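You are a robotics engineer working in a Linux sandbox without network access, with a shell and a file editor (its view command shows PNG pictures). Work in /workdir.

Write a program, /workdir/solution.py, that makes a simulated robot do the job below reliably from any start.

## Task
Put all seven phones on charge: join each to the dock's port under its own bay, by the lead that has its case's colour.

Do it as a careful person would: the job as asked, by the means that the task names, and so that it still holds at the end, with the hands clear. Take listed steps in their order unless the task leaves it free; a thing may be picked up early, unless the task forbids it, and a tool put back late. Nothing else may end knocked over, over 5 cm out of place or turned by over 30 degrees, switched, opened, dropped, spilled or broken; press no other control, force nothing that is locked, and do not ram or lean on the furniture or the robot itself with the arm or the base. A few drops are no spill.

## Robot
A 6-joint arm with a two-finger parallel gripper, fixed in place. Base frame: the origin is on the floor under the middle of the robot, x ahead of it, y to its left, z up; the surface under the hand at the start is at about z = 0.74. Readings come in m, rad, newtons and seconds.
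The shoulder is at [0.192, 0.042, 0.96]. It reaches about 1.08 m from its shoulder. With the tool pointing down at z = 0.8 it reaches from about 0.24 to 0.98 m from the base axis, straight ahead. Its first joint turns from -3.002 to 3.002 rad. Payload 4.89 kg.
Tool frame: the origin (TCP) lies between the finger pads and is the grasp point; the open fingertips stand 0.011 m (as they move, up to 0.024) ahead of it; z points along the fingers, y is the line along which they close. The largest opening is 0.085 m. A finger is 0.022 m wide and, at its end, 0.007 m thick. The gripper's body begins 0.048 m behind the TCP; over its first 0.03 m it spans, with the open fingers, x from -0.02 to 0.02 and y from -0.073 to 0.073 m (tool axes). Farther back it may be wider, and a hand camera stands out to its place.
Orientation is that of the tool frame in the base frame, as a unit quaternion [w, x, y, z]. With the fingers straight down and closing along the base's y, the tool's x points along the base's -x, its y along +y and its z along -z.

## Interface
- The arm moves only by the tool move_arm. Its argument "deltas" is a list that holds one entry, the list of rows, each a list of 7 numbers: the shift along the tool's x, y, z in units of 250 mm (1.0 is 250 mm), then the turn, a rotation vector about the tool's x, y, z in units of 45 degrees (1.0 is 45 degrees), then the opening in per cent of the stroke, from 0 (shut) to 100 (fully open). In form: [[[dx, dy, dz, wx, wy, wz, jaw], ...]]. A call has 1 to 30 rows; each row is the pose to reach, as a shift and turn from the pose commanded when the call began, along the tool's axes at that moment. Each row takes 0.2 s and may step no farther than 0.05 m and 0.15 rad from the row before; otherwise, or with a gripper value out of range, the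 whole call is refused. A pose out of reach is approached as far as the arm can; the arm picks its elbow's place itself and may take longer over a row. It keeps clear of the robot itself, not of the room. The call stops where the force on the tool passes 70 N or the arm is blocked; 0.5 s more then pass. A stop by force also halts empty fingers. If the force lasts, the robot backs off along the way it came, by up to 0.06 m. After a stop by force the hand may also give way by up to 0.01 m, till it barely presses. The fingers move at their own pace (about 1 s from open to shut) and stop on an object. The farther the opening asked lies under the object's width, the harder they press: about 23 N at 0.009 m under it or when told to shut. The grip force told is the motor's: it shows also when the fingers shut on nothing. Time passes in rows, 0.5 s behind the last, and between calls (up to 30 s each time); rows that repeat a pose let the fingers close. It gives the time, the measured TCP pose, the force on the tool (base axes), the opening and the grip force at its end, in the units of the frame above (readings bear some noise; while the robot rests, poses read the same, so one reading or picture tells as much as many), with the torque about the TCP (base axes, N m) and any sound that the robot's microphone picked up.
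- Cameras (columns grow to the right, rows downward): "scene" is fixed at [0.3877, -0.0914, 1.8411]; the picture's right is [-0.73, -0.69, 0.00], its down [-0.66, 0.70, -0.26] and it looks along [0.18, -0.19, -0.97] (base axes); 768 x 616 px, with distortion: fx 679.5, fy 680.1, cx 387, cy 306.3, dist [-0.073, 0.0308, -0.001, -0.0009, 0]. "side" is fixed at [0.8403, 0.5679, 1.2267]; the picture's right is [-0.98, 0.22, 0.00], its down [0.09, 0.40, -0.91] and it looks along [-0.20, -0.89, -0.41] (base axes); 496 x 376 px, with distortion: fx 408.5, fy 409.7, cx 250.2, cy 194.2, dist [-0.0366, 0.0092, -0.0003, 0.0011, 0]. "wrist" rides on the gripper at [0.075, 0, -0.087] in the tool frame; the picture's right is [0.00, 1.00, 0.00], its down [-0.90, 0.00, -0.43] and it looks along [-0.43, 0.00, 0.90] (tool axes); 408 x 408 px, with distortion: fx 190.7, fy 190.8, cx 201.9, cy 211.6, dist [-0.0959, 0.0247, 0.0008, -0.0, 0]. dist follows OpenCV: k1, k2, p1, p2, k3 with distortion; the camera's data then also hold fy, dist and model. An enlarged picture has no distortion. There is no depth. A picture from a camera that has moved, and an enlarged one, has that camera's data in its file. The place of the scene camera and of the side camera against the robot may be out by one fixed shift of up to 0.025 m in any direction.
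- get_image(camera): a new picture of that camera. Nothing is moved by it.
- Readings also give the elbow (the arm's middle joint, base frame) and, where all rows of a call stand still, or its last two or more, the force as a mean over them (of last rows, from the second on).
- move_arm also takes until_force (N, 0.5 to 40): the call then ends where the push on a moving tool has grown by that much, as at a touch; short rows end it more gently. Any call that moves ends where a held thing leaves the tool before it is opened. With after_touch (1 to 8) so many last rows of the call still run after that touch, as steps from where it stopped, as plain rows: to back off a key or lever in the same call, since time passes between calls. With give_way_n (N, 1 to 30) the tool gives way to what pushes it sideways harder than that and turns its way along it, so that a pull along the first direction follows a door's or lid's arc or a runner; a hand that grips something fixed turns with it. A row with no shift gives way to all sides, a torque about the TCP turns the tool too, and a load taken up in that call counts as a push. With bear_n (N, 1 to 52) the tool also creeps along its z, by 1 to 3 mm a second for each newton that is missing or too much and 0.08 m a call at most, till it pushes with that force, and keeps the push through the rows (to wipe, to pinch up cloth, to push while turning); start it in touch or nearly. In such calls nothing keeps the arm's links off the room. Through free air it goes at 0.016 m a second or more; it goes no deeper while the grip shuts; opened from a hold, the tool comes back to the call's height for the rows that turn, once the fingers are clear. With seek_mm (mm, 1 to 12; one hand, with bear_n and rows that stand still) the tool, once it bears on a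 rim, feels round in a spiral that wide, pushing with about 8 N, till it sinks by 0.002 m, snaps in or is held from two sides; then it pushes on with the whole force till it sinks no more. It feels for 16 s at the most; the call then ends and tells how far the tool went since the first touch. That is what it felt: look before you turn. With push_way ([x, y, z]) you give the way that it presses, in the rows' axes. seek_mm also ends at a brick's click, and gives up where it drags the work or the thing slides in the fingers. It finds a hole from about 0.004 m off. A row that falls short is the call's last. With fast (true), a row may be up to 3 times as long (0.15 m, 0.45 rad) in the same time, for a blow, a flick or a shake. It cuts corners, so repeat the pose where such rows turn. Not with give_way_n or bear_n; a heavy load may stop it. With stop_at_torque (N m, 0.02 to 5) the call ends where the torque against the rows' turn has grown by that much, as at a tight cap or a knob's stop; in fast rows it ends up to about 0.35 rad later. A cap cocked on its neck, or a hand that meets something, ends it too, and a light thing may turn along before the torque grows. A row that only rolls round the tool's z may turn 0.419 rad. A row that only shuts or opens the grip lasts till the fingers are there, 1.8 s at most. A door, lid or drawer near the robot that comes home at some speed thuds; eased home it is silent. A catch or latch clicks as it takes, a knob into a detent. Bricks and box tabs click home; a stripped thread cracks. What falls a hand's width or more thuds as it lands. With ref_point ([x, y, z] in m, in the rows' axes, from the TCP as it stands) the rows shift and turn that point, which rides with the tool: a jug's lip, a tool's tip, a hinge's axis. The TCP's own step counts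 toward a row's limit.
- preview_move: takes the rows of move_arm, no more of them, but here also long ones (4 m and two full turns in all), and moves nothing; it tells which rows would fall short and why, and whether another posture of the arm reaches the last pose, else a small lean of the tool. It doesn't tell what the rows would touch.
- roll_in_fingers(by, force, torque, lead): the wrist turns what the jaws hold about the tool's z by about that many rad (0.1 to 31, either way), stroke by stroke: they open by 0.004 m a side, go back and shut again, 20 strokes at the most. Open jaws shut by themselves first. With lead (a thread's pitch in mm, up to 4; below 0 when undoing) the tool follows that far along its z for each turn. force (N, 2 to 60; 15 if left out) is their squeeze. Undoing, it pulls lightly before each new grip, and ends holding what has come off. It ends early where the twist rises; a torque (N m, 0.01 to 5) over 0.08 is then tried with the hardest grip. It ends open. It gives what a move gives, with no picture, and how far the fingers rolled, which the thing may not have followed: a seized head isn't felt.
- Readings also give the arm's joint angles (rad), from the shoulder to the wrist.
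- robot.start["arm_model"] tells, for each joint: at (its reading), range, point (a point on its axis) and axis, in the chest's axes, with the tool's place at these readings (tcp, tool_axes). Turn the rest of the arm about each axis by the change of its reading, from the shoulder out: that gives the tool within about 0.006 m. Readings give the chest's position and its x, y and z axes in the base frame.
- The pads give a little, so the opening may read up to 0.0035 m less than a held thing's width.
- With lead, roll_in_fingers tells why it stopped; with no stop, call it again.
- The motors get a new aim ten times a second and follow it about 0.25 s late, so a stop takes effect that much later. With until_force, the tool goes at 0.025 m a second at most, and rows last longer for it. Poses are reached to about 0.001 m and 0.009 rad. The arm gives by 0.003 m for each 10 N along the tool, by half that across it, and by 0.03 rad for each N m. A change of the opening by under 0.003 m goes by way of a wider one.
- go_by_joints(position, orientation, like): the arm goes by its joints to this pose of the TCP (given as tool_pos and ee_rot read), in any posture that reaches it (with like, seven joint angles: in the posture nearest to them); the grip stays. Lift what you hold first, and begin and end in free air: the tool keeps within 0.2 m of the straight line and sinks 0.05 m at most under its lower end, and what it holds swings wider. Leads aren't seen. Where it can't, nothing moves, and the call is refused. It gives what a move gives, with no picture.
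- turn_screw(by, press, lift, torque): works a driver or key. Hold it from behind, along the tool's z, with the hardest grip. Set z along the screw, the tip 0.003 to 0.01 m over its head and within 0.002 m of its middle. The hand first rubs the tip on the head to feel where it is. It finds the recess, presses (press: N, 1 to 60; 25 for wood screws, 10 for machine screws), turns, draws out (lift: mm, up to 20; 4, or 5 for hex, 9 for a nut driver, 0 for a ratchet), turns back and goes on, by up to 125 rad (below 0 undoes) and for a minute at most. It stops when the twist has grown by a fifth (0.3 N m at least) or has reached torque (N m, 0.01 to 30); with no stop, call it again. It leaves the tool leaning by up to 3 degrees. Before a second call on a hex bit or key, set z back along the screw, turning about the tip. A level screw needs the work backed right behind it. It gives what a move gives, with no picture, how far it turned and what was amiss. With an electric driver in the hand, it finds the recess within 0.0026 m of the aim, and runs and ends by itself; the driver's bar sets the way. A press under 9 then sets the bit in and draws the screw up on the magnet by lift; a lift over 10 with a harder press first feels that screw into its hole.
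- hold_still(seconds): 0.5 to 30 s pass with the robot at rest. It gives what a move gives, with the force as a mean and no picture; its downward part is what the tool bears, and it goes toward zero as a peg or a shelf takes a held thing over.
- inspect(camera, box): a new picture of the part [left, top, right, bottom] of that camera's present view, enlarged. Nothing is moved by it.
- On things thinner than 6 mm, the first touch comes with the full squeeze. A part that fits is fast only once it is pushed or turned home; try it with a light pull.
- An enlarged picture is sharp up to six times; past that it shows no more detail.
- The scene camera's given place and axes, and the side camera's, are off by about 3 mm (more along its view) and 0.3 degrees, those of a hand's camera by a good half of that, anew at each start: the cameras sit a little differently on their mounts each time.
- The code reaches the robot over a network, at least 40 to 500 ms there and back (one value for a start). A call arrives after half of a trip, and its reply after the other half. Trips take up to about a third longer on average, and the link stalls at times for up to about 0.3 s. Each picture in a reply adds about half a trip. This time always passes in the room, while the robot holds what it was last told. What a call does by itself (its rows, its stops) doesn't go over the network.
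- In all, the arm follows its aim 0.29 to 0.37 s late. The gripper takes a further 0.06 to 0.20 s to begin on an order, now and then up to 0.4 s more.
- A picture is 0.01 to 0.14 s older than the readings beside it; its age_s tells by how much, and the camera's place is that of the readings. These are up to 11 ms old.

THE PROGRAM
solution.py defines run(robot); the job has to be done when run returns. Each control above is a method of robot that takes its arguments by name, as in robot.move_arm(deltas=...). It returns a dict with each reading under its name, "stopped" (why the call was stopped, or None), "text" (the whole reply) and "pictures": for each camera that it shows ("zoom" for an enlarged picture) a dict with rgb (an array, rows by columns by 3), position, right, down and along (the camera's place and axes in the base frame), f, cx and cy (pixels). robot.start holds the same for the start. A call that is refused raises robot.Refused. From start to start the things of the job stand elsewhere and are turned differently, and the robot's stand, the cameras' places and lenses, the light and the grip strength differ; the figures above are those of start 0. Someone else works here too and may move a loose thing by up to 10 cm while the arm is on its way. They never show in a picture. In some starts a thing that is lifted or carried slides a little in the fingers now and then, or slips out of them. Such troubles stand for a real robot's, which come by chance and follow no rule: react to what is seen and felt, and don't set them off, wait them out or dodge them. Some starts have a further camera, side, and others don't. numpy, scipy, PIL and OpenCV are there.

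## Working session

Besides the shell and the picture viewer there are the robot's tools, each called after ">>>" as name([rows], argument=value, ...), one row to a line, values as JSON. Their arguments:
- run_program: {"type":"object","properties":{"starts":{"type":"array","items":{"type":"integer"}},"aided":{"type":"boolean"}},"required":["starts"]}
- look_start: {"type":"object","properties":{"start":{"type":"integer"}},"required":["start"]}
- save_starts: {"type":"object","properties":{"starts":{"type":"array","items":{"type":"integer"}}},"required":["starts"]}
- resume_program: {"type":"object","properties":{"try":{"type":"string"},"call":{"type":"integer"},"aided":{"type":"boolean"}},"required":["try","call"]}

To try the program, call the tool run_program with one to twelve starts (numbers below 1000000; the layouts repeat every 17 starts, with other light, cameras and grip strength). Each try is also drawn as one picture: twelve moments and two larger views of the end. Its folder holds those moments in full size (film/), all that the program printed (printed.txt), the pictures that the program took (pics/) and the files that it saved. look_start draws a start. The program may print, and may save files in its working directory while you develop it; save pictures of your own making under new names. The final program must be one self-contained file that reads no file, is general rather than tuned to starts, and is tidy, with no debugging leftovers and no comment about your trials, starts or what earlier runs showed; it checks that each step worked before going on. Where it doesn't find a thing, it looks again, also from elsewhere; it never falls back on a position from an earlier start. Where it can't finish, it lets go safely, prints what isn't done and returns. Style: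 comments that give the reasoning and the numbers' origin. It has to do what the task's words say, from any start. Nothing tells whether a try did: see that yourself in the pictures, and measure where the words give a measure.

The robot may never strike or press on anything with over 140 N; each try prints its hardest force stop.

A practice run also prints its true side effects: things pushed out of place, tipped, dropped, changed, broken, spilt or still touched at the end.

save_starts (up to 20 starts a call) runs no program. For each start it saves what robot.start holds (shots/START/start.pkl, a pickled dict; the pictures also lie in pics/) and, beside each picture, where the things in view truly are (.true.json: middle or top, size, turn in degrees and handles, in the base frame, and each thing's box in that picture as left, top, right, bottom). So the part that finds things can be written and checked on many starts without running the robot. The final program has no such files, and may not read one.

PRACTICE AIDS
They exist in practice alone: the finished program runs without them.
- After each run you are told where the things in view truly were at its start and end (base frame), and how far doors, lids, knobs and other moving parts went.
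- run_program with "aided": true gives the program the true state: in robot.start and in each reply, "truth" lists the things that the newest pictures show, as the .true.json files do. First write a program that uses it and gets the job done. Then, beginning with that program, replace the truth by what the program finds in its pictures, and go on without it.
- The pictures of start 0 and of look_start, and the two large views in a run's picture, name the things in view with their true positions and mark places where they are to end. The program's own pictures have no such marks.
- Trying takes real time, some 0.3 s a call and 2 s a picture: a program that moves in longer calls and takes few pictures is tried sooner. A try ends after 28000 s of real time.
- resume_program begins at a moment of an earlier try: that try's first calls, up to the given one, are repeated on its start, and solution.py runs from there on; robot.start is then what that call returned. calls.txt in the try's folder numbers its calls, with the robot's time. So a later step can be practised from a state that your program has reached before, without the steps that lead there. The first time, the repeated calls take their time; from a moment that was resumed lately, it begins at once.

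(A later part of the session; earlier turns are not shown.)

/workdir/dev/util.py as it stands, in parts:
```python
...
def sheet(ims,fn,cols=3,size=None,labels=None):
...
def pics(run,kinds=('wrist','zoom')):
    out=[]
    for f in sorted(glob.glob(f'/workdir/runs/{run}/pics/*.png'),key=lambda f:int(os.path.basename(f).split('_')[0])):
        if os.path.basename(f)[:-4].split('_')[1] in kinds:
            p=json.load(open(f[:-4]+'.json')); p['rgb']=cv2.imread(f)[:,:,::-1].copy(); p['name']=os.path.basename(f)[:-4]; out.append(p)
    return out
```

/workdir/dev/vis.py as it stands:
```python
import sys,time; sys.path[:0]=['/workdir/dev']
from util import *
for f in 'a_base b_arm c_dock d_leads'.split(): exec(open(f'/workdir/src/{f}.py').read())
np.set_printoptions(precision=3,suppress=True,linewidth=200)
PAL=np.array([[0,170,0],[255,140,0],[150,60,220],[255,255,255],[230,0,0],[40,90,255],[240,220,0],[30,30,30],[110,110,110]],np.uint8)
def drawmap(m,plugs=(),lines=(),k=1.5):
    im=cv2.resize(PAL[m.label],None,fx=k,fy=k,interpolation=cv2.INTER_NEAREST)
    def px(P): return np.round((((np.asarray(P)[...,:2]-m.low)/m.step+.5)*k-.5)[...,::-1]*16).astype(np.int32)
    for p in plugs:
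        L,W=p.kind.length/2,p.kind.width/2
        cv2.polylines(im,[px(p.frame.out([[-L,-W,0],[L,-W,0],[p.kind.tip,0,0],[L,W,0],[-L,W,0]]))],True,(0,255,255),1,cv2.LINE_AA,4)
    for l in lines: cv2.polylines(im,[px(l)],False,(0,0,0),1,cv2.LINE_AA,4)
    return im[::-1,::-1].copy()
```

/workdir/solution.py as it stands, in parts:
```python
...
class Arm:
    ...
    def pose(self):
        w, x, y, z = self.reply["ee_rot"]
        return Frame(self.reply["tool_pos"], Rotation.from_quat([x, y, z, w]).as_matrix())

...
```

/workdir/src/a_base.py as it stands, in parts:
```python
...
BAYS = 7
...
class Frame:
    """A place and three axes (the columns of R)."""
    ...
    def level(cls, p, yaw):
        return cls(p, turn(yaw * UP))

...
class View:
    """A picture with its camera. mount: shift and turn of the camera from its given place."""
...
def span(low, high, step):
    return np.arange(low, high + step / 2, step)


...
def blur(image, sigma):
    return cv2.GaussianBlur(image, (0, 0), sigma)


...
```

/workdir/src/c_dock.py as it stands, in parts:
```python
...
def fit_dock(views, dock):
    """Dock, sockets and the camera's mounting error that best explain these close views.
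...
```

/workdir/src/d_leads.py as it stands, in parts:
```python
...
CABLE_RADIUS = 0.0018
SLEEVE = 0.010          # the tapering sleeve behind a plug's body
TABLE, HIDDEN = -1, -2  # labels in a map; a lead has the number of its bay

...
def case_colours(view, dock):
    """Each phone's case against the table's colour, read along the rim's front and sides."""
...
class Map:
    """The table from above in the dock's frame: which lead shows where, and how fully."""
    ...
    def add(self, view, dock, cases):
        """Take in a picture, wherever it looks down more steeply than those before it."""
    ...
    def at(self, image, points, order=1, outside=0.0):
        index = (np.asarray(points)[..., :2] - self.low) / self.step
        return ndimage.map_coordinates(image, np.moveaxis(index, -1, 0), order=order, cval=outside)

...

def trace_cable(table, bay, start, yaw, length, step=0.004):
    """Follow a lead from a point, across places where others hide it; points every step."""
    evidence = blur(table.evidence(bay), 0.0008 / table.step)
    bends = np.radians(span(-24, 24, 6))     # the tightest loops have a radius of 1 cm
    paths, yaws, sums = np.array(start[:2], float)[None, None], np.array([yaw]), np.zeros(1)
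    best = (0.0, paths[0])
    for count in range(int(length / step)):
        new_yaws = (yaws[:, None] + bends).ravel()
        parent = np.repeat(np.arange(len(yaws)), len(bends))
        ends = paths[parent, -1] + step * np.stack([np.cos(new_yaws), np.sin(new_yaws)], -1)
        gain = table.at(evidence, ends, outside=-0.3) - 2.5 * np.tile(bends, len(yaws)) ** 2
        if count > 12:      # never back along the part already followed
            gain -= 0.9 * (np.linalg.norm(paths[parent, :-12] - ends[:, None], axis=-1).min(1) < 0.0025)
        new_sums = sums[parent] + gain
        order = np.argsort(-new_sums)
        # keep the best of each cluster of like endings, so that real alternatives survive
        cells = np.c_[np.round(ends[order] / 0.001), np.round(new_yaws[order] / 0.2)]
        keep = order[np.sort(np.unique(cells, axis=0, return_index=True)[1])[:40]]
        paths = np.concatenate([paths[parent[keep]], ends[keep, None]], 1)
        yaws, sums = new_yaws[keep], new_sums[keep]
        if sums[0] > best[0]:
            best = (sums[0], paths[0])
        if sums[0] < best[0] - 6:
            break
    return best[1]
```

View /workdir/runs/010_start0/film.png

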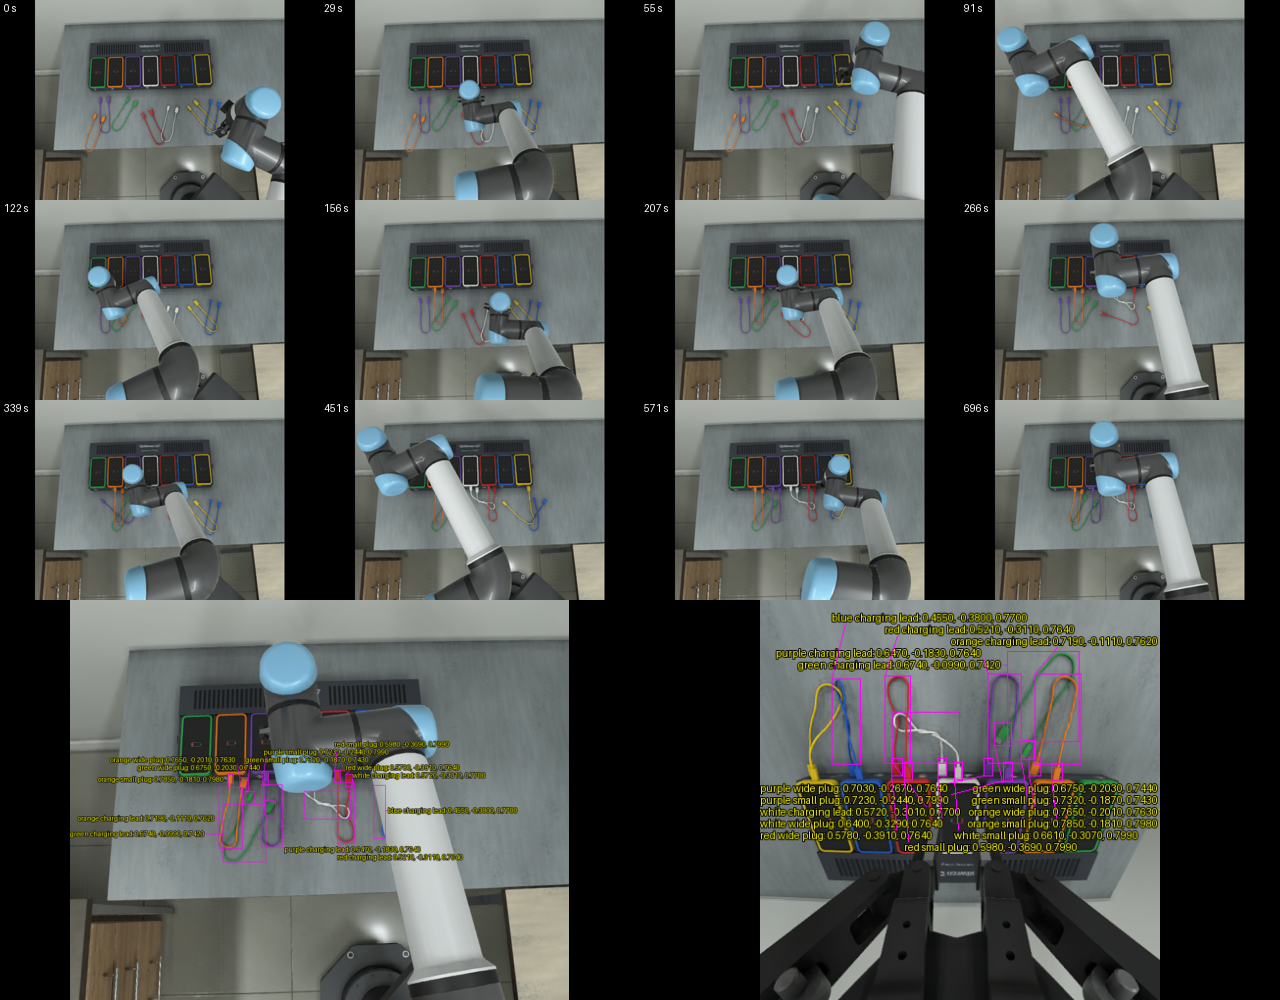

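```bash
cd /workdir; cat > dev/lg.py <<'E'
#!/usr/bin/env python3
import sys,re
for r in sys.argv[1:]:
    print('==',r)
    out=''
    for l in open(f'/workdir/runs/{r}/log.txt'):
        l=l.rstrip().replace('np.float64','').replace('array','')
        l=re.sub(r'; the commanded pose[^|\[]*','',l).replace('the force on the tool changed by as much as was asked','UF').replace('stopped in row ','r')
        l=re.sub(r'\s+',' ',l)
        if '> None | snap' in l or (' > r' in l and 'UF' in l) or 'before' in l: continue
        if 'close' in l: l=' '.join(re.findall(r"'(\w)\w+', \(([\d.]+)\)",l).__repr__().replace("'",'').split())
        if 'PLUG' in l: out+='\n'
        else: l=re.sub(r'^\[\d+\] ','',l)
        if l.startswith('grip'): l=' '.join(l.split()[:2])
        out+=l+' | '
    print(out)
E
python3 dev/lg.py 010_start1 010_start2 010_start4 | cut -c1-330; ls -l --time-style=full-iso runs/010_start0/{solution.py,film.png} runs/010_start4/film.png solution.py
```

```text
== 010_start1
dock 0.7549978494644165 [ 556.97 -348.87 740. ] -45.0 | dock 0.7364271283149719 [ 556.27 -346.75 740. ] -45.00000000000001 | table 740.0326140755739 0.03590264614203248 [-0.4 0.2 0.1] 0.0162 | fit 20 20 0.25 [ 1.16 -0.28 1.41 -0.88 1.82 -0.25] [ 0.14 0. -0.1 ] | dock [ 560.23 -348.12 739.98] -44.99308985356684 | 
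[28] PLUG 2 wide [-98.35 172.71 4. ] -19 0.89 | [(w, 0.92), (s, 0.74)] | down None [0.29 1.52 1.16] 5.0 | grip 0.016 | pushed [ 8.9 0.11 -1.21] [-11.24 0.21 1.7 ] snap | 
[46] PLUG 2 small [-60.5 225.1 3.5] 15 0.89 | [(w, 0.76), (s, 0.91)] | down None [-0.53 0.33 0.76] 5.0 | grip 0.0125 | > r11: the held thing left the tool| | [-0.1 -0.9 0.7] | 
[61] PLUG 2 small [-52.81 223.07 3.5 ] 21 0.88 | [(w, 0.76), (s, 0.91)] | down None [ 0.66 -0.97 0.16] 5.0 | grip 0.0123 | pushed [ 7.16 -0.11 -1.21] [-12.87 1.56 0.8 ] snap | 
[79] PLUG 1 wide [-88.96 250.36 4. ] 73 0.89 | [(w, 0.92), (s, 0.73)] | down r8: UF[-0.72 -0.54 0.06] 5.0 | grip 0.0161 | pushed [ 9.32 0.16 -1.02] [-12.66 -4.74 1.5 ] snap | 
[98] PLUG 1 small [-141.98 276.48 3.5 ] 74 0.84 | [(w, 0.75), (s, 0.91)] | down None [ 0.45 -0.33 1.06] 5.0 | grip 0.0124 | pushed [ 7.87 -0.08 -0.85] [-8.84 -0.64 0.8 ] snap | 
[116] PLUG 0 wide [-85.1 76.46 4. ] 3 0.77 | [(w, 0.89), (s, 0.74)] | down None [0.19 0.91 1.56] 5.0 | grip 0.0019 | 
[129] PLUG 6 wide [ -91. -214.46 4. ] 5 0.9 | [(w, 0.91), (s, 0.75)] | down None [ 0.54 -0.23 0.86] 5.0 | grip 0.016 | pushed [ 8.83 -0.61 -1.16] [-13.58 0.14 2.8 ] snap | 
[147] PLUG 6 small [ -87.01 -173.51 3.5 ] 45 0.89 | [(w, 0.74), (s, 0.91)] | down None [-0.19 0.03 1.56] 5.0 | grip 0.0122 | pushed [ 7.89 -0.17 -0.98] [-9.33 2.69 -0.5 ] snap | 
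[165] PLUG 5 wide [-103.84 -348.59 4. ] -13 0.9 | [(w, 0.92), (s, 0.74)] | down None [ 1.43 -0.21 0.46] 5.0 | grip 0.016 | pushed [ 9.48 -0.17 -1.02] [-11.53 1.77 0.8 ] snap | 
[183] PLUG 5 small [-107.84 -315.6 3.5 ] -69 0.89 | [(w, 0.77), (s, 0.91)] | down None [0.05 0.53 1.66] 5.0 | grip 0.0123 | pushed [ 7.92 0.16 -0.62] [-10.25 1.2 0.7 ] snap | 
[201] PLUG 3 wide [ -93.64 -124.21 4. ] 11 0.8 | [(w, 0.89), (s, 0.76)] | down None [1.16 0.28 0.66] 5.0 | grip 0.0161 | pushed [ 9.11 0.17 -1.08] [-9.97 -0.35 -2.2 ] snap | 
[219] PLUG 3 small [-69.13 -87.9 3.5 ] -74 0.86 | [(w, 0.68), (s, 0.87)] | down r8: UF[0.56 0.87 0.26] 5.0 | grip 0.0124 | pushed [ 8.54 0.29 -0.76] [-10.89 -0.85 1.1 ] snap | 
[237] PLUG 4 wide [-53.64 -30.68 4. ] 10 0.76 | [(w, 0.79), (s, 0.64)] | down r7: UF[0.77 0.75 3.06] 5.0 | grip 0.0159 | > r7: the held thing left the tool| | [-0.8 0.5 0.7] | 
[252] PLUG 0 wide [-98.02 74.87 4. ] 168 0.4 | [(w, 0.66), (s, 0.48)] | down None [0.33 0.98 1.56] 5.0 | grip 0.0162 | > None | pop | [-0.6 -1.4 -0.3] | pushed [ 9.26 -0.15 -1.26] [-0.99 -0.14 -0.9 ] snap | > None | pop | [-0.6 -0.3 -0.1] | 
[272] PLUG 0 small [-79.69 137.26 3.5 ] -73 0.89 | [(w, 0.74), (s, 0.91)] | down None [-0.19 -0.65 1.26] 5.0 | grip 0.012 | pushed [ 7.69 0.04 -1.21] [-10.32 0.28 0.1 ] snap | 
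[290] PLUG 4 wide [-54.03 -47.64 4. ] 1 0.89 | [(w, 0.92), (s, 0.74)] | down None [0.87 0.07 1.16] 5.0 | grip 0.016 | pushed [ 8.73 -0.34 -1.25] [-2.69 0.28 -1. ] snap | 
[308] PLUG 4 small [-57.25 11.58 3.5 ] 34 0.88 | [(w, 0.74), (s, 0.91)] | down r8: UF[ 0.54 -0.81 4.76] 5.0 | grip 0.0001 | 
[321] PLUG 4 small [-62.47 15.99 3.5 ] 37 0.89 | [(w, 0.75), (s, 0.91)] | down None [1.48 0.04 0.46] 5.0 | grip 0.0123 | > None | pop | [ 0.2 -0.5 -0.7] | pushed [ 7.26 -0.48 -0.82] [-9.4 2.19 -0.2 ] snap | 
== 010_start2
dock 0.8131504058837891 [ 699.79 -346.31 740. ] -45.0 | dock 0.7343389391899109 [ 699.08 -344.18 740. ] -45.00000000000001 | table 740.3326140755738 0.03534119409414459 [-0.4 0.2 0.3] 0.016 | fit 20 20 0.18 [-0.68 2. 0.99 -2.31 -1.08 -1.17] [ 0.07 0.03 -0.11] | dock [ 701.74 -348.36 740.31] -45.010770319573126 | 
[28] PLUG 1 wide [-51.07 276.58 4. ] 34 0.83 | [(w, 0.92), (s, 0.73)] | down None [-0.43 -0.3 -0.27] 5.0 | grip 0.0158 | pushed [ 9.17 0.12 -1.08] [-12.66 0.49 -0.3 ] snap | 
[46] PLUG 1 small [-73.44 313.03 3.5 ] 47 0.88 | [(w, 0.77), (s, 0.91)] | down None [-0.06 -0.13 0.33] 5.0 | grip 0.0125 | pushed [ 7.94 0.47 -0.86] [-9.55 0.49 -1.8 ] snap | 
[64] PLUG 0 wide [-148.83 47.61 4. ] -21 0.9 | [(w, 0.92), (s, 0.73)] | down r8: UF[-0.6 -0.62 2.33] 5.0 | grip 0.0159 | pushed [ 9.16 0.42 -1.18] [-8.63 -0.99 -0.6 ] snap | 
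[83] PLUG 0 small [-137.39 93.3 3.5 ] -82 0.87 | [(w, 0.75), (s, 0.9)] | down r8: UF[ 0.44 -0.76 2.93] 5.0 | grip 0.0124 | pushed [7.1 0.29 0. ] [-9.83 1.2 2.7 ] | > r3: it sank and bears again, or is held from two sides| snap | [-5.66 6.19 1.99] | sought [ 9.8 0.48 -0.24] [-8.38 0.37 1.99] snap [] | 
[103] PLUG 2 wide [-58.87 65.95 4. ] 29 0.87 | [(w, 0.92), (s, 0.73)] | down None [0.17 0.29 0.63] 5.0 | grip 0.016 | pushed [ 9.11 0.42 -1.2 ] [-11.88 -1.84 -1.1 ] snap | 
[121] PLUG 2 small [-44.54 101.03 3.5 ] 30 0.77 | [(w, 0.72), (s, 0.9)] | down r8: UF[ 0.62 -0.93 3.33] 5.0 | grip 0.0 | 
[134] PLUG 2 small [-43.24 100.82 3.5 ] 27 0.83 | [(w, 0.75), (s, 0.91)] | down r8: UF[-0.58 -0.65 3.63] 5.0 | grip 0.0 | 
[147] PLUG 6 wide [ -86.72 -225.12 4. ] 2 0.9 | [(w, 0.92), (s, 0.74)] | down None [-0.55 -0.18 -0.37] 5.0 | grip 0.0157 | pushed [ 9.11 -0.06 -0.85] [-11.46 1.13 0.3 ] snap | 
[165] PLUG 6 small [ -80.76 -184.41 3.5 ] 41 0.88 | [(w, 0.75), (s, 0.91)] | down None [ 0.09 -0.22 1.13] 5.0 | grip 0.0124 | pushed [ 7.8 0.14 -0.66] [-10.47 0.42 0.7 ] snap | 
[183] PLUG 5 wide [ 37.46 -360.83 4. ] 28 0.81 | [(w, 0.76), (s, 0.91)] | 
[191] PLUG 4 wide [-53.78 -50.08 4. ] -18 0.89 | [(w, 0.92), (s, 0.74)] | down None [ 0.04 -0.27 0.33] 5.0 | grip 0.0159 | pushed [ 9.41 0.32 -0.92] [-10.54 -1.06 0.3 ] snap | 
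[209] PLUG 4 small [-36.22 -13.57 3.5 ] 17 0.88 | [(w, 0.75), (s, 0.91)] | down None [-0.08 0.37 1.43] 5.0 | grip 0.0124 | pushed [ 7.91 0.08 -0.78] [-10.18 0.71 0.8 ] snap | 
[227] PLUG 3 wide [-108.96 -93.04 4. ] 28 0.75 | [(w, 0.86), (s, 0.74)] | down None [-0.14 -0.38 1.83] 5.0 | grip 0.0022 | 
[240] PLUG 2 small [-40.95 96.93 3.5 ] 27 0.84 | [(w, 0.75), (s, 0.91)] | down None [-0.72 -0.29 1.43] 5.0 | grip 0.0125 | pushed [ 7.42 0.26 -0.78] [-11.95 -0.5 1.6 ] snap | 
[258] PLUG 3 wide [-302.39 255.94 4. ] 92 0.72 | [] | 
[266] PLUG 5 wide [ 37.53 -360.81 4. ] 28 0.81 | [(w, 0.76), (s, 0.91)] | 
[274] PLUG 3 small [-128.88 -53.34 3.5 ] 28 0.86 | [(w, 0.68), (s, 0.87)] | down r8: UF[ 0.06 -0.37 2.83] 5.0 | grip 0.0119 | pushed [ 8.43 0.83 -0.41] [-8.77 0.71 1.1 ] snap | 
[292] PLUG 5 small [ 38.74 -360.39 3.5 ] 28 0.86 | [(w, 0.76), (s, 0.91)] | down None [-0.37 0.67 1.13] 5.0 | grip 0.0124 | pushed [ 8.01 -0.13 -0.81] [-9.48 0.14 1. ] snap | 
== 010_start4
dock 0.7821553349494934 [ 665.13 -382.35 740. ] -45.0 | dock 0.7319614291191101 [ 662.3 -382.35 740. ] -44.5 | table 740.2326140755738 0.035227829907617074 [ 0.2 -0.2 0.4] 0.016 | fit 20 20 0.1 [ 0.01 -0.75 -0.7 -1.49 1.6 3.57] [ 0.08 0.04 -0.01] | dock [ 666.54 -383.2 740.22] -45.03113548003715 | 
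[28] PLUG 6 wide [-128.96 -220.04 4. ] 10 0.9 | [(w, 0.92), (s, 0.74)] | down None [ 0.2 -0.09 0.91] 5.0 | grip 0.016 | pushed [ 9.58 -0.04 -1.21] [-10.89 -0.57 1.8 ] snap | 
[46] PLUG 6 small [-125.28 -177.44 3.5 ] 62 0.88 | [(w, 0.75), (s, 0.91)] | down None [-0.59 0.11 1.01] 5.0 | grip 0.0125 | pushed [ 8.25 -0.24 -1.04] [-11.67 0.21 -0.8 ] snap | 
[64] PLUG 5 wide [ -15.72 -392.3 4. ] -9 0.86 | [(w, 0.92), (s, 0.73)] | down None [0.14 0.73 1.61] 5.0 | grip 0.0157 | pushed [ 9.58 -0.25 -0.91] [-12.44 -1.42 -0.1 ] snap | 
[83] PLUG 5 small [ -7.5 -333.83 3.5 ] -27 0.75 | [(w, 0.61), (s, 0.76)] | down r4: UF[ 1.12 -1.37 19.61] 5.0 | grip 0.0 | 
[96] PLUG 5 small [ -7.38 -333.78 3.5 ] -27 0.76 | [(w, 0.62), (s, 0.77)] | down r4: UF[-0.43 -0.64 20.21] 5.0 | grip 0.0 | 
[109] PLUG 0 wide [-51.38 58.88 4. ] -3 0.9 | [(w, 0.92), (s, 0.74)] | down None [-0.05 -0.88 1.01] 5.0 | grip 0.016 | pushed [ 8.64 0.22 -0.67] [-10.82 -1.49 0.5 ] snap | 
[127] PLUG 0 small [-51.23 110.15 3.5 ] -18 0.89 | [(w, 0.72), (s, 0.89)] | down None [-0.08 -0.49 0.81] 5.0 | grip 0.0114 | pushed [1.24 0.36 0.23] [-4.03 0.63 0.3 ] | sought [2.08 0.1 2.11] [-8.07 -0.44 0.08] [] | 
[147] PLUG 0 small [-51.49 226.67 3.5 ] -158 0.6 | [] | 
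[155] PLUG 1 wide [-53.59 266.9 4. ] 25 0.85 | [(w, 0.89), (s, 0.72)] | down r8: UF[1.02 0.74 6.51] 5.0 | grip 0.0002 | 
[168] PLUG 2 wide [-57.97 201.81 4. ] -9 0.78 | [(w, 0.92), (s, 0.73)] | down r8: UF[0.98 1.25 2.71] 5.0 | grip 0.0159 | pushed [ 9.71 0.26 -2.07] [-8.56 -0.36 -0.6 ] snap | 
[186] PLUG 2 small [-86.38 195.4 3.5 ] 77 0.86 | [(w, 0.69), (s, 0.86)] | down None [ 0.7 -0.09 0.61] 5.0 | > r1: the force on the tool passed its limit at 70 N (the readings are from after the stop)| | [0.72 1.7 4.07] | grip 0.0034 | 
[199] PLUG 2 small [-94.24 200.53 3.5 ] 82 0.88 | [(w, 0.74), (s, 0.9)] | down None [-0.52 0.04 2.81] 5.0 | > r1: the held thing left the tool| | [0.87 0.19 5.92] | grip 0.0001 | 
[212] PLUG 3 wide [ -78.65 -115.78 4. ] 11 0.88 | [(w, 0.89), (s, 0.76)] | down None [ 0.66 -1.24 0.41] 5.0 | grip 0.016 | pushed [ 8.85 0.11 -1.08] [-14.85 -1.99 0.2 ] snap | 
[230] PLUG 3 small [-43.83 -75.2 3.5 ] -46 0.87 | [(w, 0.71), (s, 0.89)] | down None [-0.08 0.04 0.51] 5.0 | grip 0.0124 | pushed [ 7.75 0.18 -0.63] [-11.1 -1.49 2.4 ] snap | 
[248] PLUG 4 wide [-118.88 5.5 4. ] 18 0.55 | [(w, 0.61), (s, 0.53)] | down None [0.36 0.13 1.71] 5.0 | grip 0.0023 | 
[261] PLUG 0 small [ -8.91 114.66 3.5 ] 70 0.56 | [(w, 0.56), (s, 0.67)] | down r3: UF[ 0.04 -6.36 42.81] 5.0 | grip 0.0306 | > r3: the held thing left the tool| | [ 0. 0.9 -0.7] | 
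[274] PLUG 2 small [-86.92 199.7 3.5 ] 80 0.84 | [(w, 0.7), (s, 0.84)] | down None [-0.47 -0.71 0.01] 5.0 | grip 0.0306 | 
[287] PLUG 5 small [ -8.05 -333.59 3.5 ] -27 0.76 | [(w, 0.63), (s, 0.77)] | down r3: UF[ 0.07 -0.64 19.11] 5.0 | grip 0.0306 | 
-rw-r--r-- 1 agent agent 1202108 1970-01-01 00:00:00.000000000 +0000 runs/010_start0/film.png
-rw-r--r-- 1 agent agent   40356 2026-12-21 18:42:18.756474364 +0000 runs/010_start0/solution.py
-rw-r--r-- 1 agent agent 1321522 1970-01-01 00:00:00.000000000 +0000 runs/010_start4/film.png
-rw-r--r-- 1 agent agent   40356 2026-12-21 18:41:52.994004059 +0000 solution.py
```

```bash
cd /workdir; ls runs/010_start1/pics | grep png | tr '\n' ' ' | cut -c1-900; echo; tail -3 runs/010_start1/calls.txt; cat > dev/sh.py <<'E'
#!/usr/bin/env python3
# usage: sh.py cols size run:call,call run:call ...
import sys; sys.path[:0]=['/workdir/dev']
from util import *
cols,size=int(sys.argv[1]),int(sys.argv[2]); ims=[];lb=[]
for a in sys.argv[3:]:
    r,cs=a.split(':'); 
    fs=sorted(glob.glob(f'/workdir/runs/{r}/pics/*.png'),key=lambda f:int(os.path.basename(f).split('_')[0]))
    ns=np.array([int(os.path.basename(f).split('_')[0]) for f in fs])
    for c in cs.split(','):
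        n=1
        if '+' in c: c,n=c.split('+'); n=int(n)
        k=int(np.argmax(ns>=int(c))) if (ns>=int(c)).any() else len(fs)-1
        for j in range(k,min(k+n,len(fs))):
            ims.append(cv2.imread(fs[j])[:,:,::-1]); lb.append(f'{r.split("start")[1]}:{ns[j]}')
sheet(ims,'s',cols,(size,size),lb)
E
python3 dev/sh.py 5 340 010_start1:118,239+2,254,310 010_start2:123,229,276+2 010_start4:85,129+4,157,188,250 010_start0:174,264,236
```

```text
000_scene.png 000_side.png 000_wrist.png 003_wrist.png 005_wrist.png 008_zoom.png 010_zoom.png 013_zoom.png 018_zoom.png 021_zoom.png 023_zoom.png 025_zoom.png 028_zoom.png 030_zoom.png 033_zoom.png 035_zoom.png 038_zoom.png 043_zoom.png 046_zoom.png 048_zoom.png 054_zoom.png 056_zoom.png 059_zoom.png 062_zoom.png 067_zoom.png 073_zoom.png 075_zoom.png 078_zoom.png 081_zoom.png 086_zoom.png 088_zoom.png 091_zoom.png 095_zoom.png 098_zoom.png 100_zoom.png 103_zoom.png 107_zoom.png 111_zoom.png 113_zoom.png 118_zoom.png 120_zoom.png 122_zoom.png 125_zoom.png 129_zoom.png 132_zoom.png 134_zoom.png 138_zoom.png 141_zoom.png 143_zoom.png 145_zoom.png 153_zoom.png 156_zoom.png 158_zoom.png 160_zoom.png 165_zoom.png 167_zoom.png 169_zoom.png 174_zoom.png 176_zoom.png 178_zoom.png 180_zoom.png 185_zoom.png 187_zoom.png 189_zoom.png 194_zoom.png 196_zoom.png 198_zoom.png 200_zoom.png 205_zoom.png

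339 669.2 s inspect
340 672.6 s move_arm
341 672.7 s get_image
```

View /workdir/v/s.png

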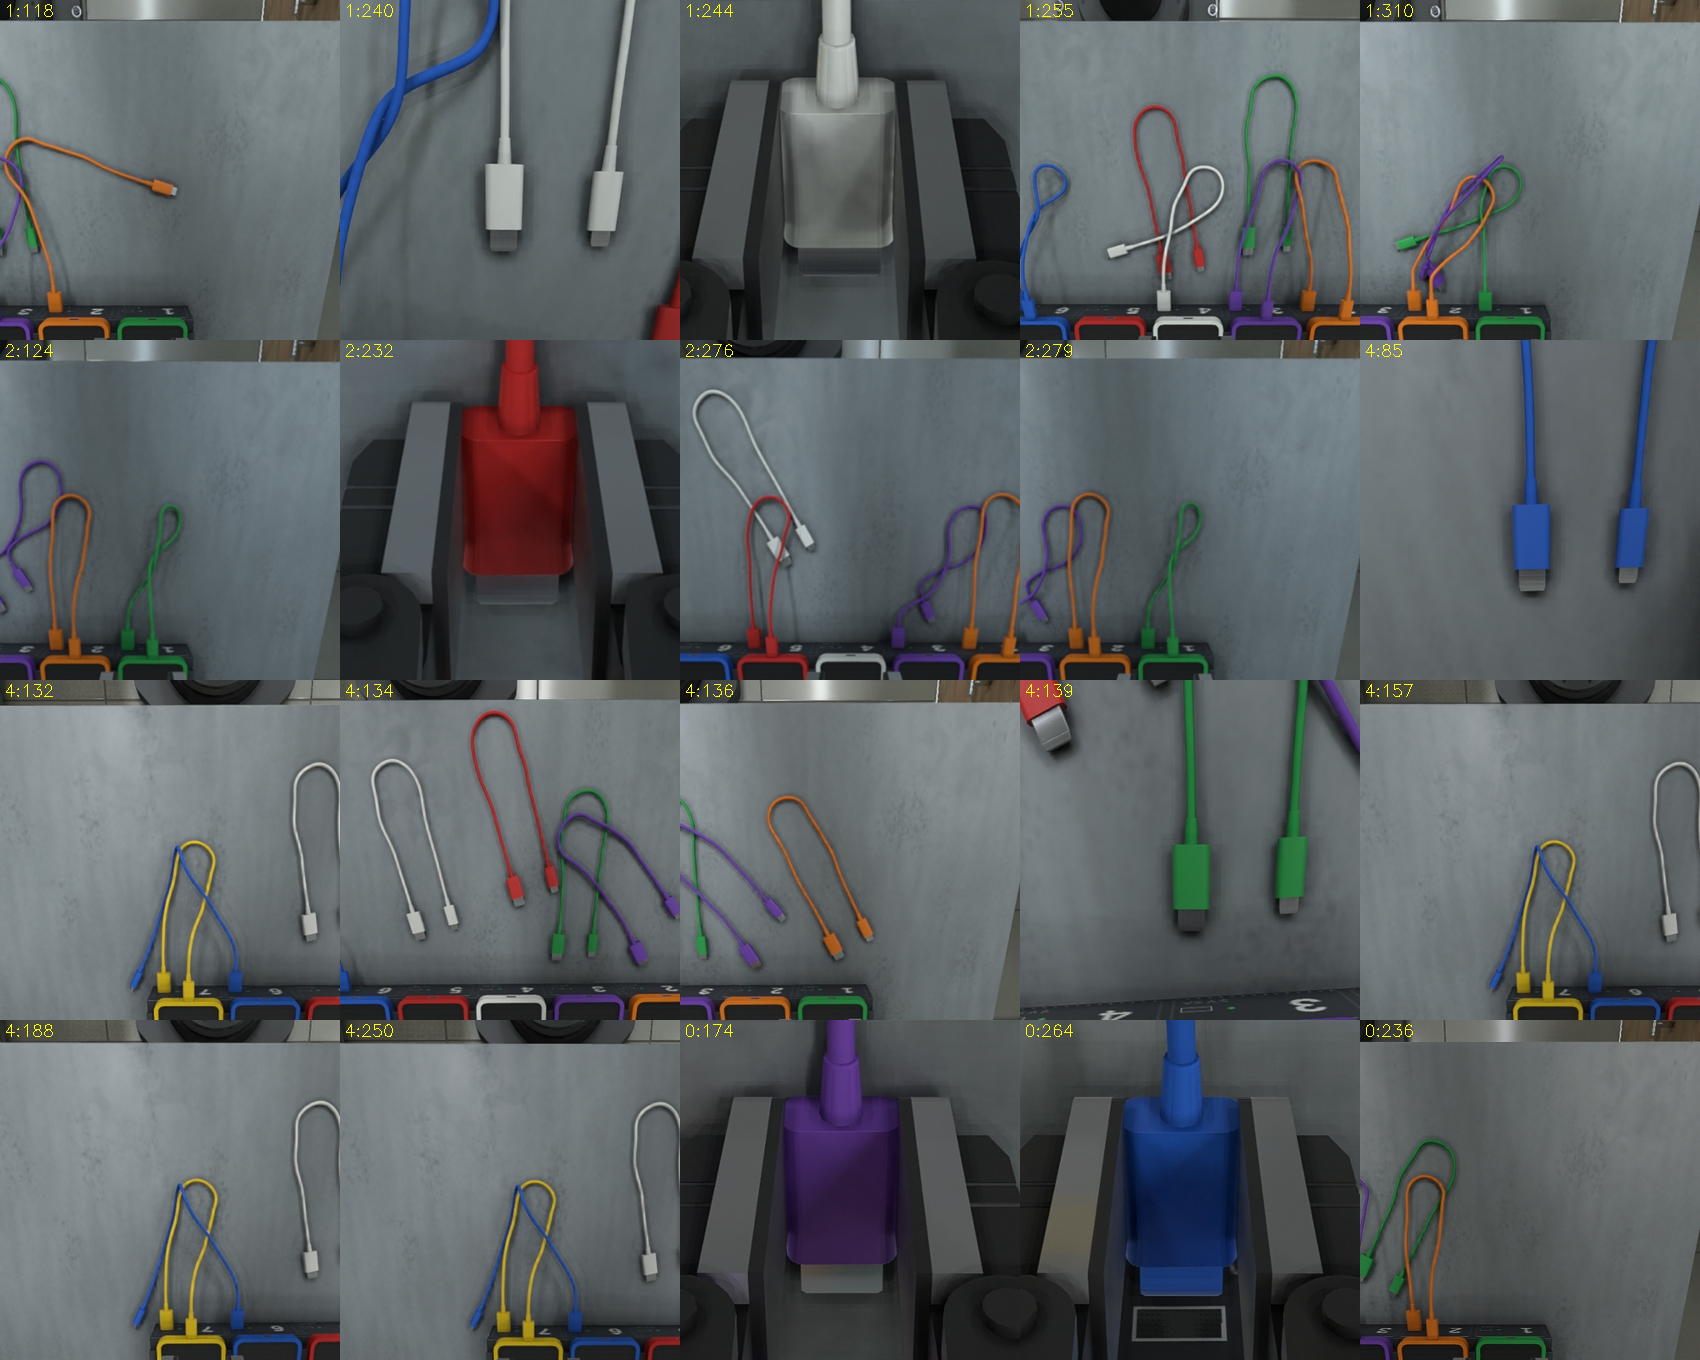

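```bash
cd /workdir; cat >> dev/util.py <<'E'
def bycall(run):
    cs=[int(l.split()[0]) for l in open(f'/workdir/runs/{run}/calls.txt') if l.split()[-1] in ('inspect','get_image')]
    fs=sorted([f for f in glob.glob(f'/workdir/runs/{run}/pics/*.png') if not os.path.basename(f).startswith('000')],key=lambda f:int(os.path.basename(f).split('_')[0]))
    return dict(zip(cs,fs))
def getpic(f):
    p=json.load(open(f[:-4]+'.json')); p['rgb']=cv2.imread(f)[:,:,::-1].copy(); return p
E
cat > dev/sh.py <<'E'
#!/usr/bin/env python3
# usage: sh.py cols size run:call,call+n run:call ...
import sys; sys.path[:0]=['/workdir/dev']
from util import *
cols,size=int(sys.argv[1]),int(sys.argv[2]); ims=[];lb=[]
for a in sys.argv[3:]:
    r,cs=a.split(':'); B=bycall(r); ns=np.array(list(B))
    for c in cs.split(','):
        n=1
        if '+' in c: c,n=c.split('+'); n=int(n)
        k=int(np.argmax(ns>=int(c))) if (ns>=int(c)).any() else len(ns)-1
        for j in range(k,min(k+n,len(ns))):
            ims.append(cv2.imread(B[ns[j]])[:,:,::-1]); lb.append(f'{r.split("start")[1]}:{ns[j]}')
sheet(ims,'s',cols,(size,size),lb)
E
head -30 runs/010_start1/calls.txt | tr '\n' ';'; python3 dev/sh.py 5 320 010_start1:118,239+2,254,310 010_start2:123,229,276+2 010_start4:85,129+4,157,188,250 010_start0:174,264,236
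```

```text
1 6.4 s move_arm;2 6.5 s get_image;3 10.6 s move_arm;4 10.6 s get_image;5 13.8 s move_arm;6 13.8 s inspect;7 17.2 s move_arm;8 17.3 s inspect;9 19.8 s move_arm;10 19.8 s inspect;11 23.2 s move_arm;12 26.7 s move_arm;13 30.7 s move_arm;14 30.8 s inspect;15 34.2 s move_arm;16 34.3 s inspect;17 36.2 s move_arm;18 36.3 s inspect;19 38.5 s move_arm;20 38.5 s inspect;21 41.1 s move_arm;22 41.2 s inspect;23 45.4 s move_arm;24 45.4 s inspect;25 48.7 s move_arm;26 48.8 s inspect;27 51.2 s move_arm;28 51.2 s inspect;29 57.6 s move_arm;30 57.7 s inspect;
```

View /workdir/v/s.png

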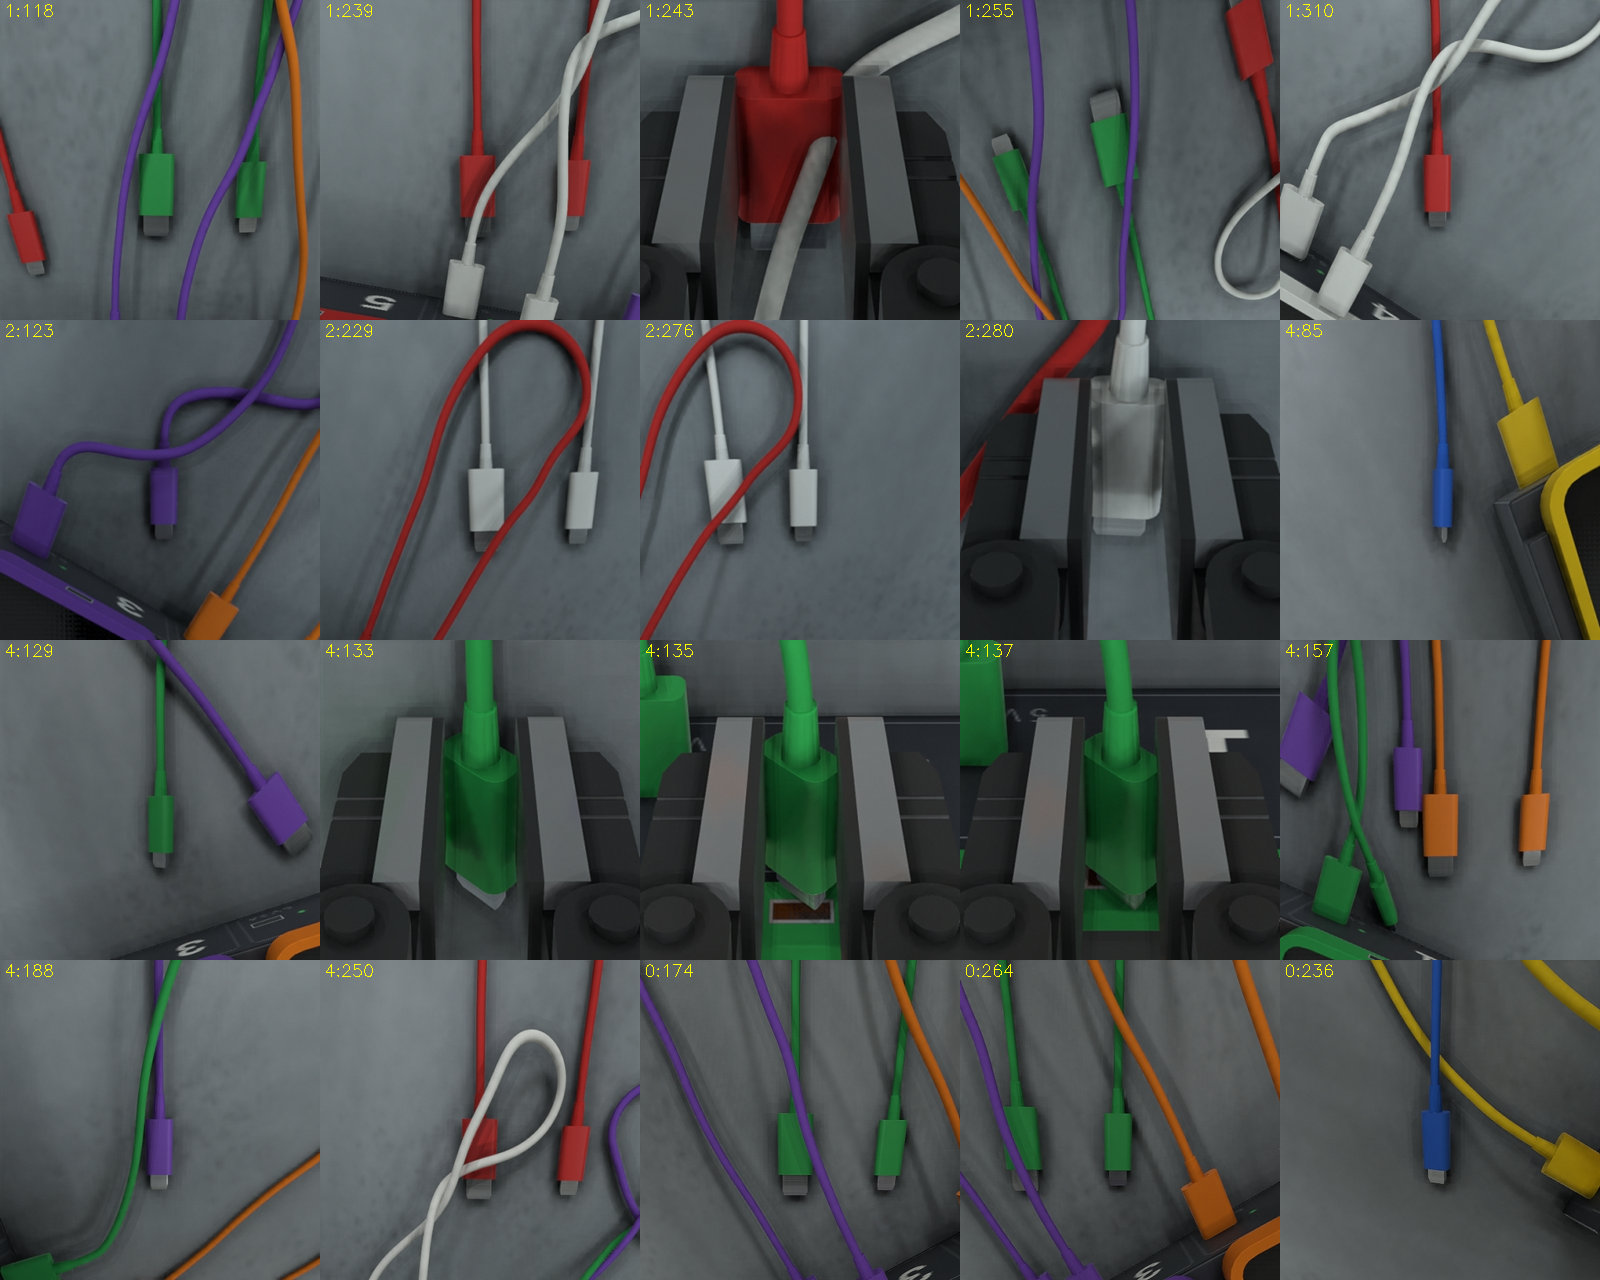

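```bash
cd /workdir; python3 - <<'E'
s=open('src/d_leads.py').read()
i=s.index('def trace_cable')
s=s[:i]+'''def trace_cable(table, evidence, start, yaw, behind=None):
    """Follow a lead from a point, also across places where others hide it: (score, points)."""
    bends = np.radians(span(-24, 24, 6))     # the tightest loops have a radius of 1 cm
    paths = np.array(start, float)[None, None] if behind is None else behind[None]
    first = paths.shape[1]
    yaws, sums = np.array([yaw]), np.zeros(1)
    best = (0.0, paths[0])
    for count in range(first, int(1.08 * LEAD_LENGTH / TRACE_STEP)):
        new_yaws = (yaws[:, None] + bends).ravel()
        parent = np.repeat(np.arange(len(yaws)), len(bends))
        ends = paths[parent, -1] + TRACE_STEP * np.stack([np.cos(new_yaws), np.sin(new_yaws)], -1)
        gain = table.at(evidence, ends, outside=-0.3) - 2.5 * np.tile(bends, len(yaws)) ** 2
        if count > 10:      # never back along the part already followed
            gain -= 1.1 * (abs(paths[parent, :-10] - ends[:, None]).max(-1).min(1) < 0.0025)
        new_sums = sums[parent] + gain
        order = np.argsort(-new_sums)
        # keep the best of each cluster of like endings, so that real alternatives survive
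        cells = np.round(ends[order] / 0.001) @ [1e6, 1e3] + np.round(new_yaws[order] / 0.2)
        kept = order[np.sort(np.unique(cells, return_index=True)[1])[:30]]
        paths = np.concatenate([paths[parent[kept]], ends[kept, None]], 1)
        yaws, sums = new_yaws[kept], new_sums[kept]
        if sums[0] > best[0]:
            best = (sums[0], paths[0])
        if sums[0] < best[0] - 6:
            break
    return best


class Lead:
    """A lead as the map shows it: its path from plug to plug, a point every millimetre."""

    def __init__(self, table, bay, points):
        self.bay = bay
        along = np.arange(len(points)) * TRACE_STEP
        fine = span(0, along[-1], 0.001)
        self.path = ndimage.gaussian_filter1d(np.stack([np.interp(fine, along, c) for c in points.T], -1),
                                              2, axis=0, mode="nearest")
        self.whole = abs(along[-1] - LEAD_LENGTH) < 0.03
        # where another colour shows on its path, that lead lies on top of it
        labels = table.at(table.label, self.path, order=0, outside=HIDDEN)
        self.covered = {other: int((labels == other).sum()) for other in range(BAYS) if other != bay}

    def yaw_at(self, i):
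        way = self.path[min(i + 8, len(self.path) - 1)] - self.path[max(i - 8, 0)]
        return np.arctan2(way[1], way[0])


def find_lead(table, bay):
    """The longest cable of this colour, followed both ways from places where it shows well."""
    own = (table.label == bay).astype(np.float32)
    evidence = blur(table.evidence(bay), 0.0008 / table.step)
    # a cable fills about a third of the wider blur; plugs and glare fill more, specks less
    wide = blur(own, 0.004 / table.step)
    seeds = table.points[(evidence > 0.6) & (wide > 0.25) & (wide < 0.5)][:, :2]
    yaws = np.radians(np.arange(0, 180, 6))
    lines = span(-0.012, 0.012, 0.002)[:, None, None] * np.stack([np.cos(yaws), np.sin(yaws)], -1)
    seeds = seeds[::max(1, len(seeds) // 300)]
    straight = table.at(evidence, seeds[:, None, None] + lines).mean(1)
    best = (8.0, None)
    for _ in range(4):
        if not len(seeds) or straight.max() < 0.5:
            break
        k, a = np.unravel_index(straight.argmax(), straight.shape)
        score, half = trace_cable(table, evidence, seeds[k], yaws[a])
        more, path = trace_cable(table, evidence, None, yaws[a] + np.pi, half[::-1])
        if score + more > best[0]:
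            best = (score + more, path)
        straight[np.linalg.norm(seeds[:, None] - path, axis=-1).min(1) < 0.012] = -1
    return None if best[1] is None else Lead(table, bay, best[1])
'''
s=s.replace("""SLEEVE = 0.010          # the tapering sleeve behind a plug's body
""","""LEAD_LENGTH = 0.38      # cable and both bodies
TRACE_STEP = 0.004
""")
open('src/d_leads.py','w').write(s)
E
cat > dev/t_lead.py <<'E'
exec(open('/workdir/dev/vis.py').read())
ims=[]
for r in ('009_start8','009_start11','009_start6','009_start9'):
    P=pics(r); p,y=pickle.load(open(f'/workdir/runs/{r}/dock.pkl','rb'))
    dock,mount,so=fit_dock([View(q) for q in P[-5:]],Frame.level(p,y))
    cases=case_colours(View(P[2],mount),dock)
    m=Map((-.34,-.5),(.06,.5),0.001)
    for q in P[3:6]: m.add(View(q,mount),dock,cases)
    t=time.time(); L=[find_lead(m,b) for b in range(7)]
    print(r,round(time.time()-t,1),[(len(l.path),{k:v for k,v in l.covered.items() if v}) for l in L])
    ims.append(drawmap(m,[],[l.path for l in L],1))
sheet(ims,'s',2)
E
cd /tmp && python3 /workdir/dev/t_lead.py
```

```text
009_start8 1.0 [(377, {}), (389, {}), (385, {}), (381, {}), (381, {}), (385, {}), (385, {})]
009_start11 1.1 [(381, {1: 7, 4: 12}), (385, {2: 8, 4: 9}), (381, {}), (381, {6: 7}), (381, {}), (169, {}), (385, {3: 10})]
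009_start6 1.0 [(381, {}), (385, {}), (185, {}), (169, {}), (389, {1: 4, 3: 5, 6: 5}), (381, {}), (385, {1: 3, 4: 3})]
009_start9 1.0 [(181, {}), (385, {}), (385, {}), (377, {4: 38}), (381, {3: 3}), (381, {}), (385, {})]
```

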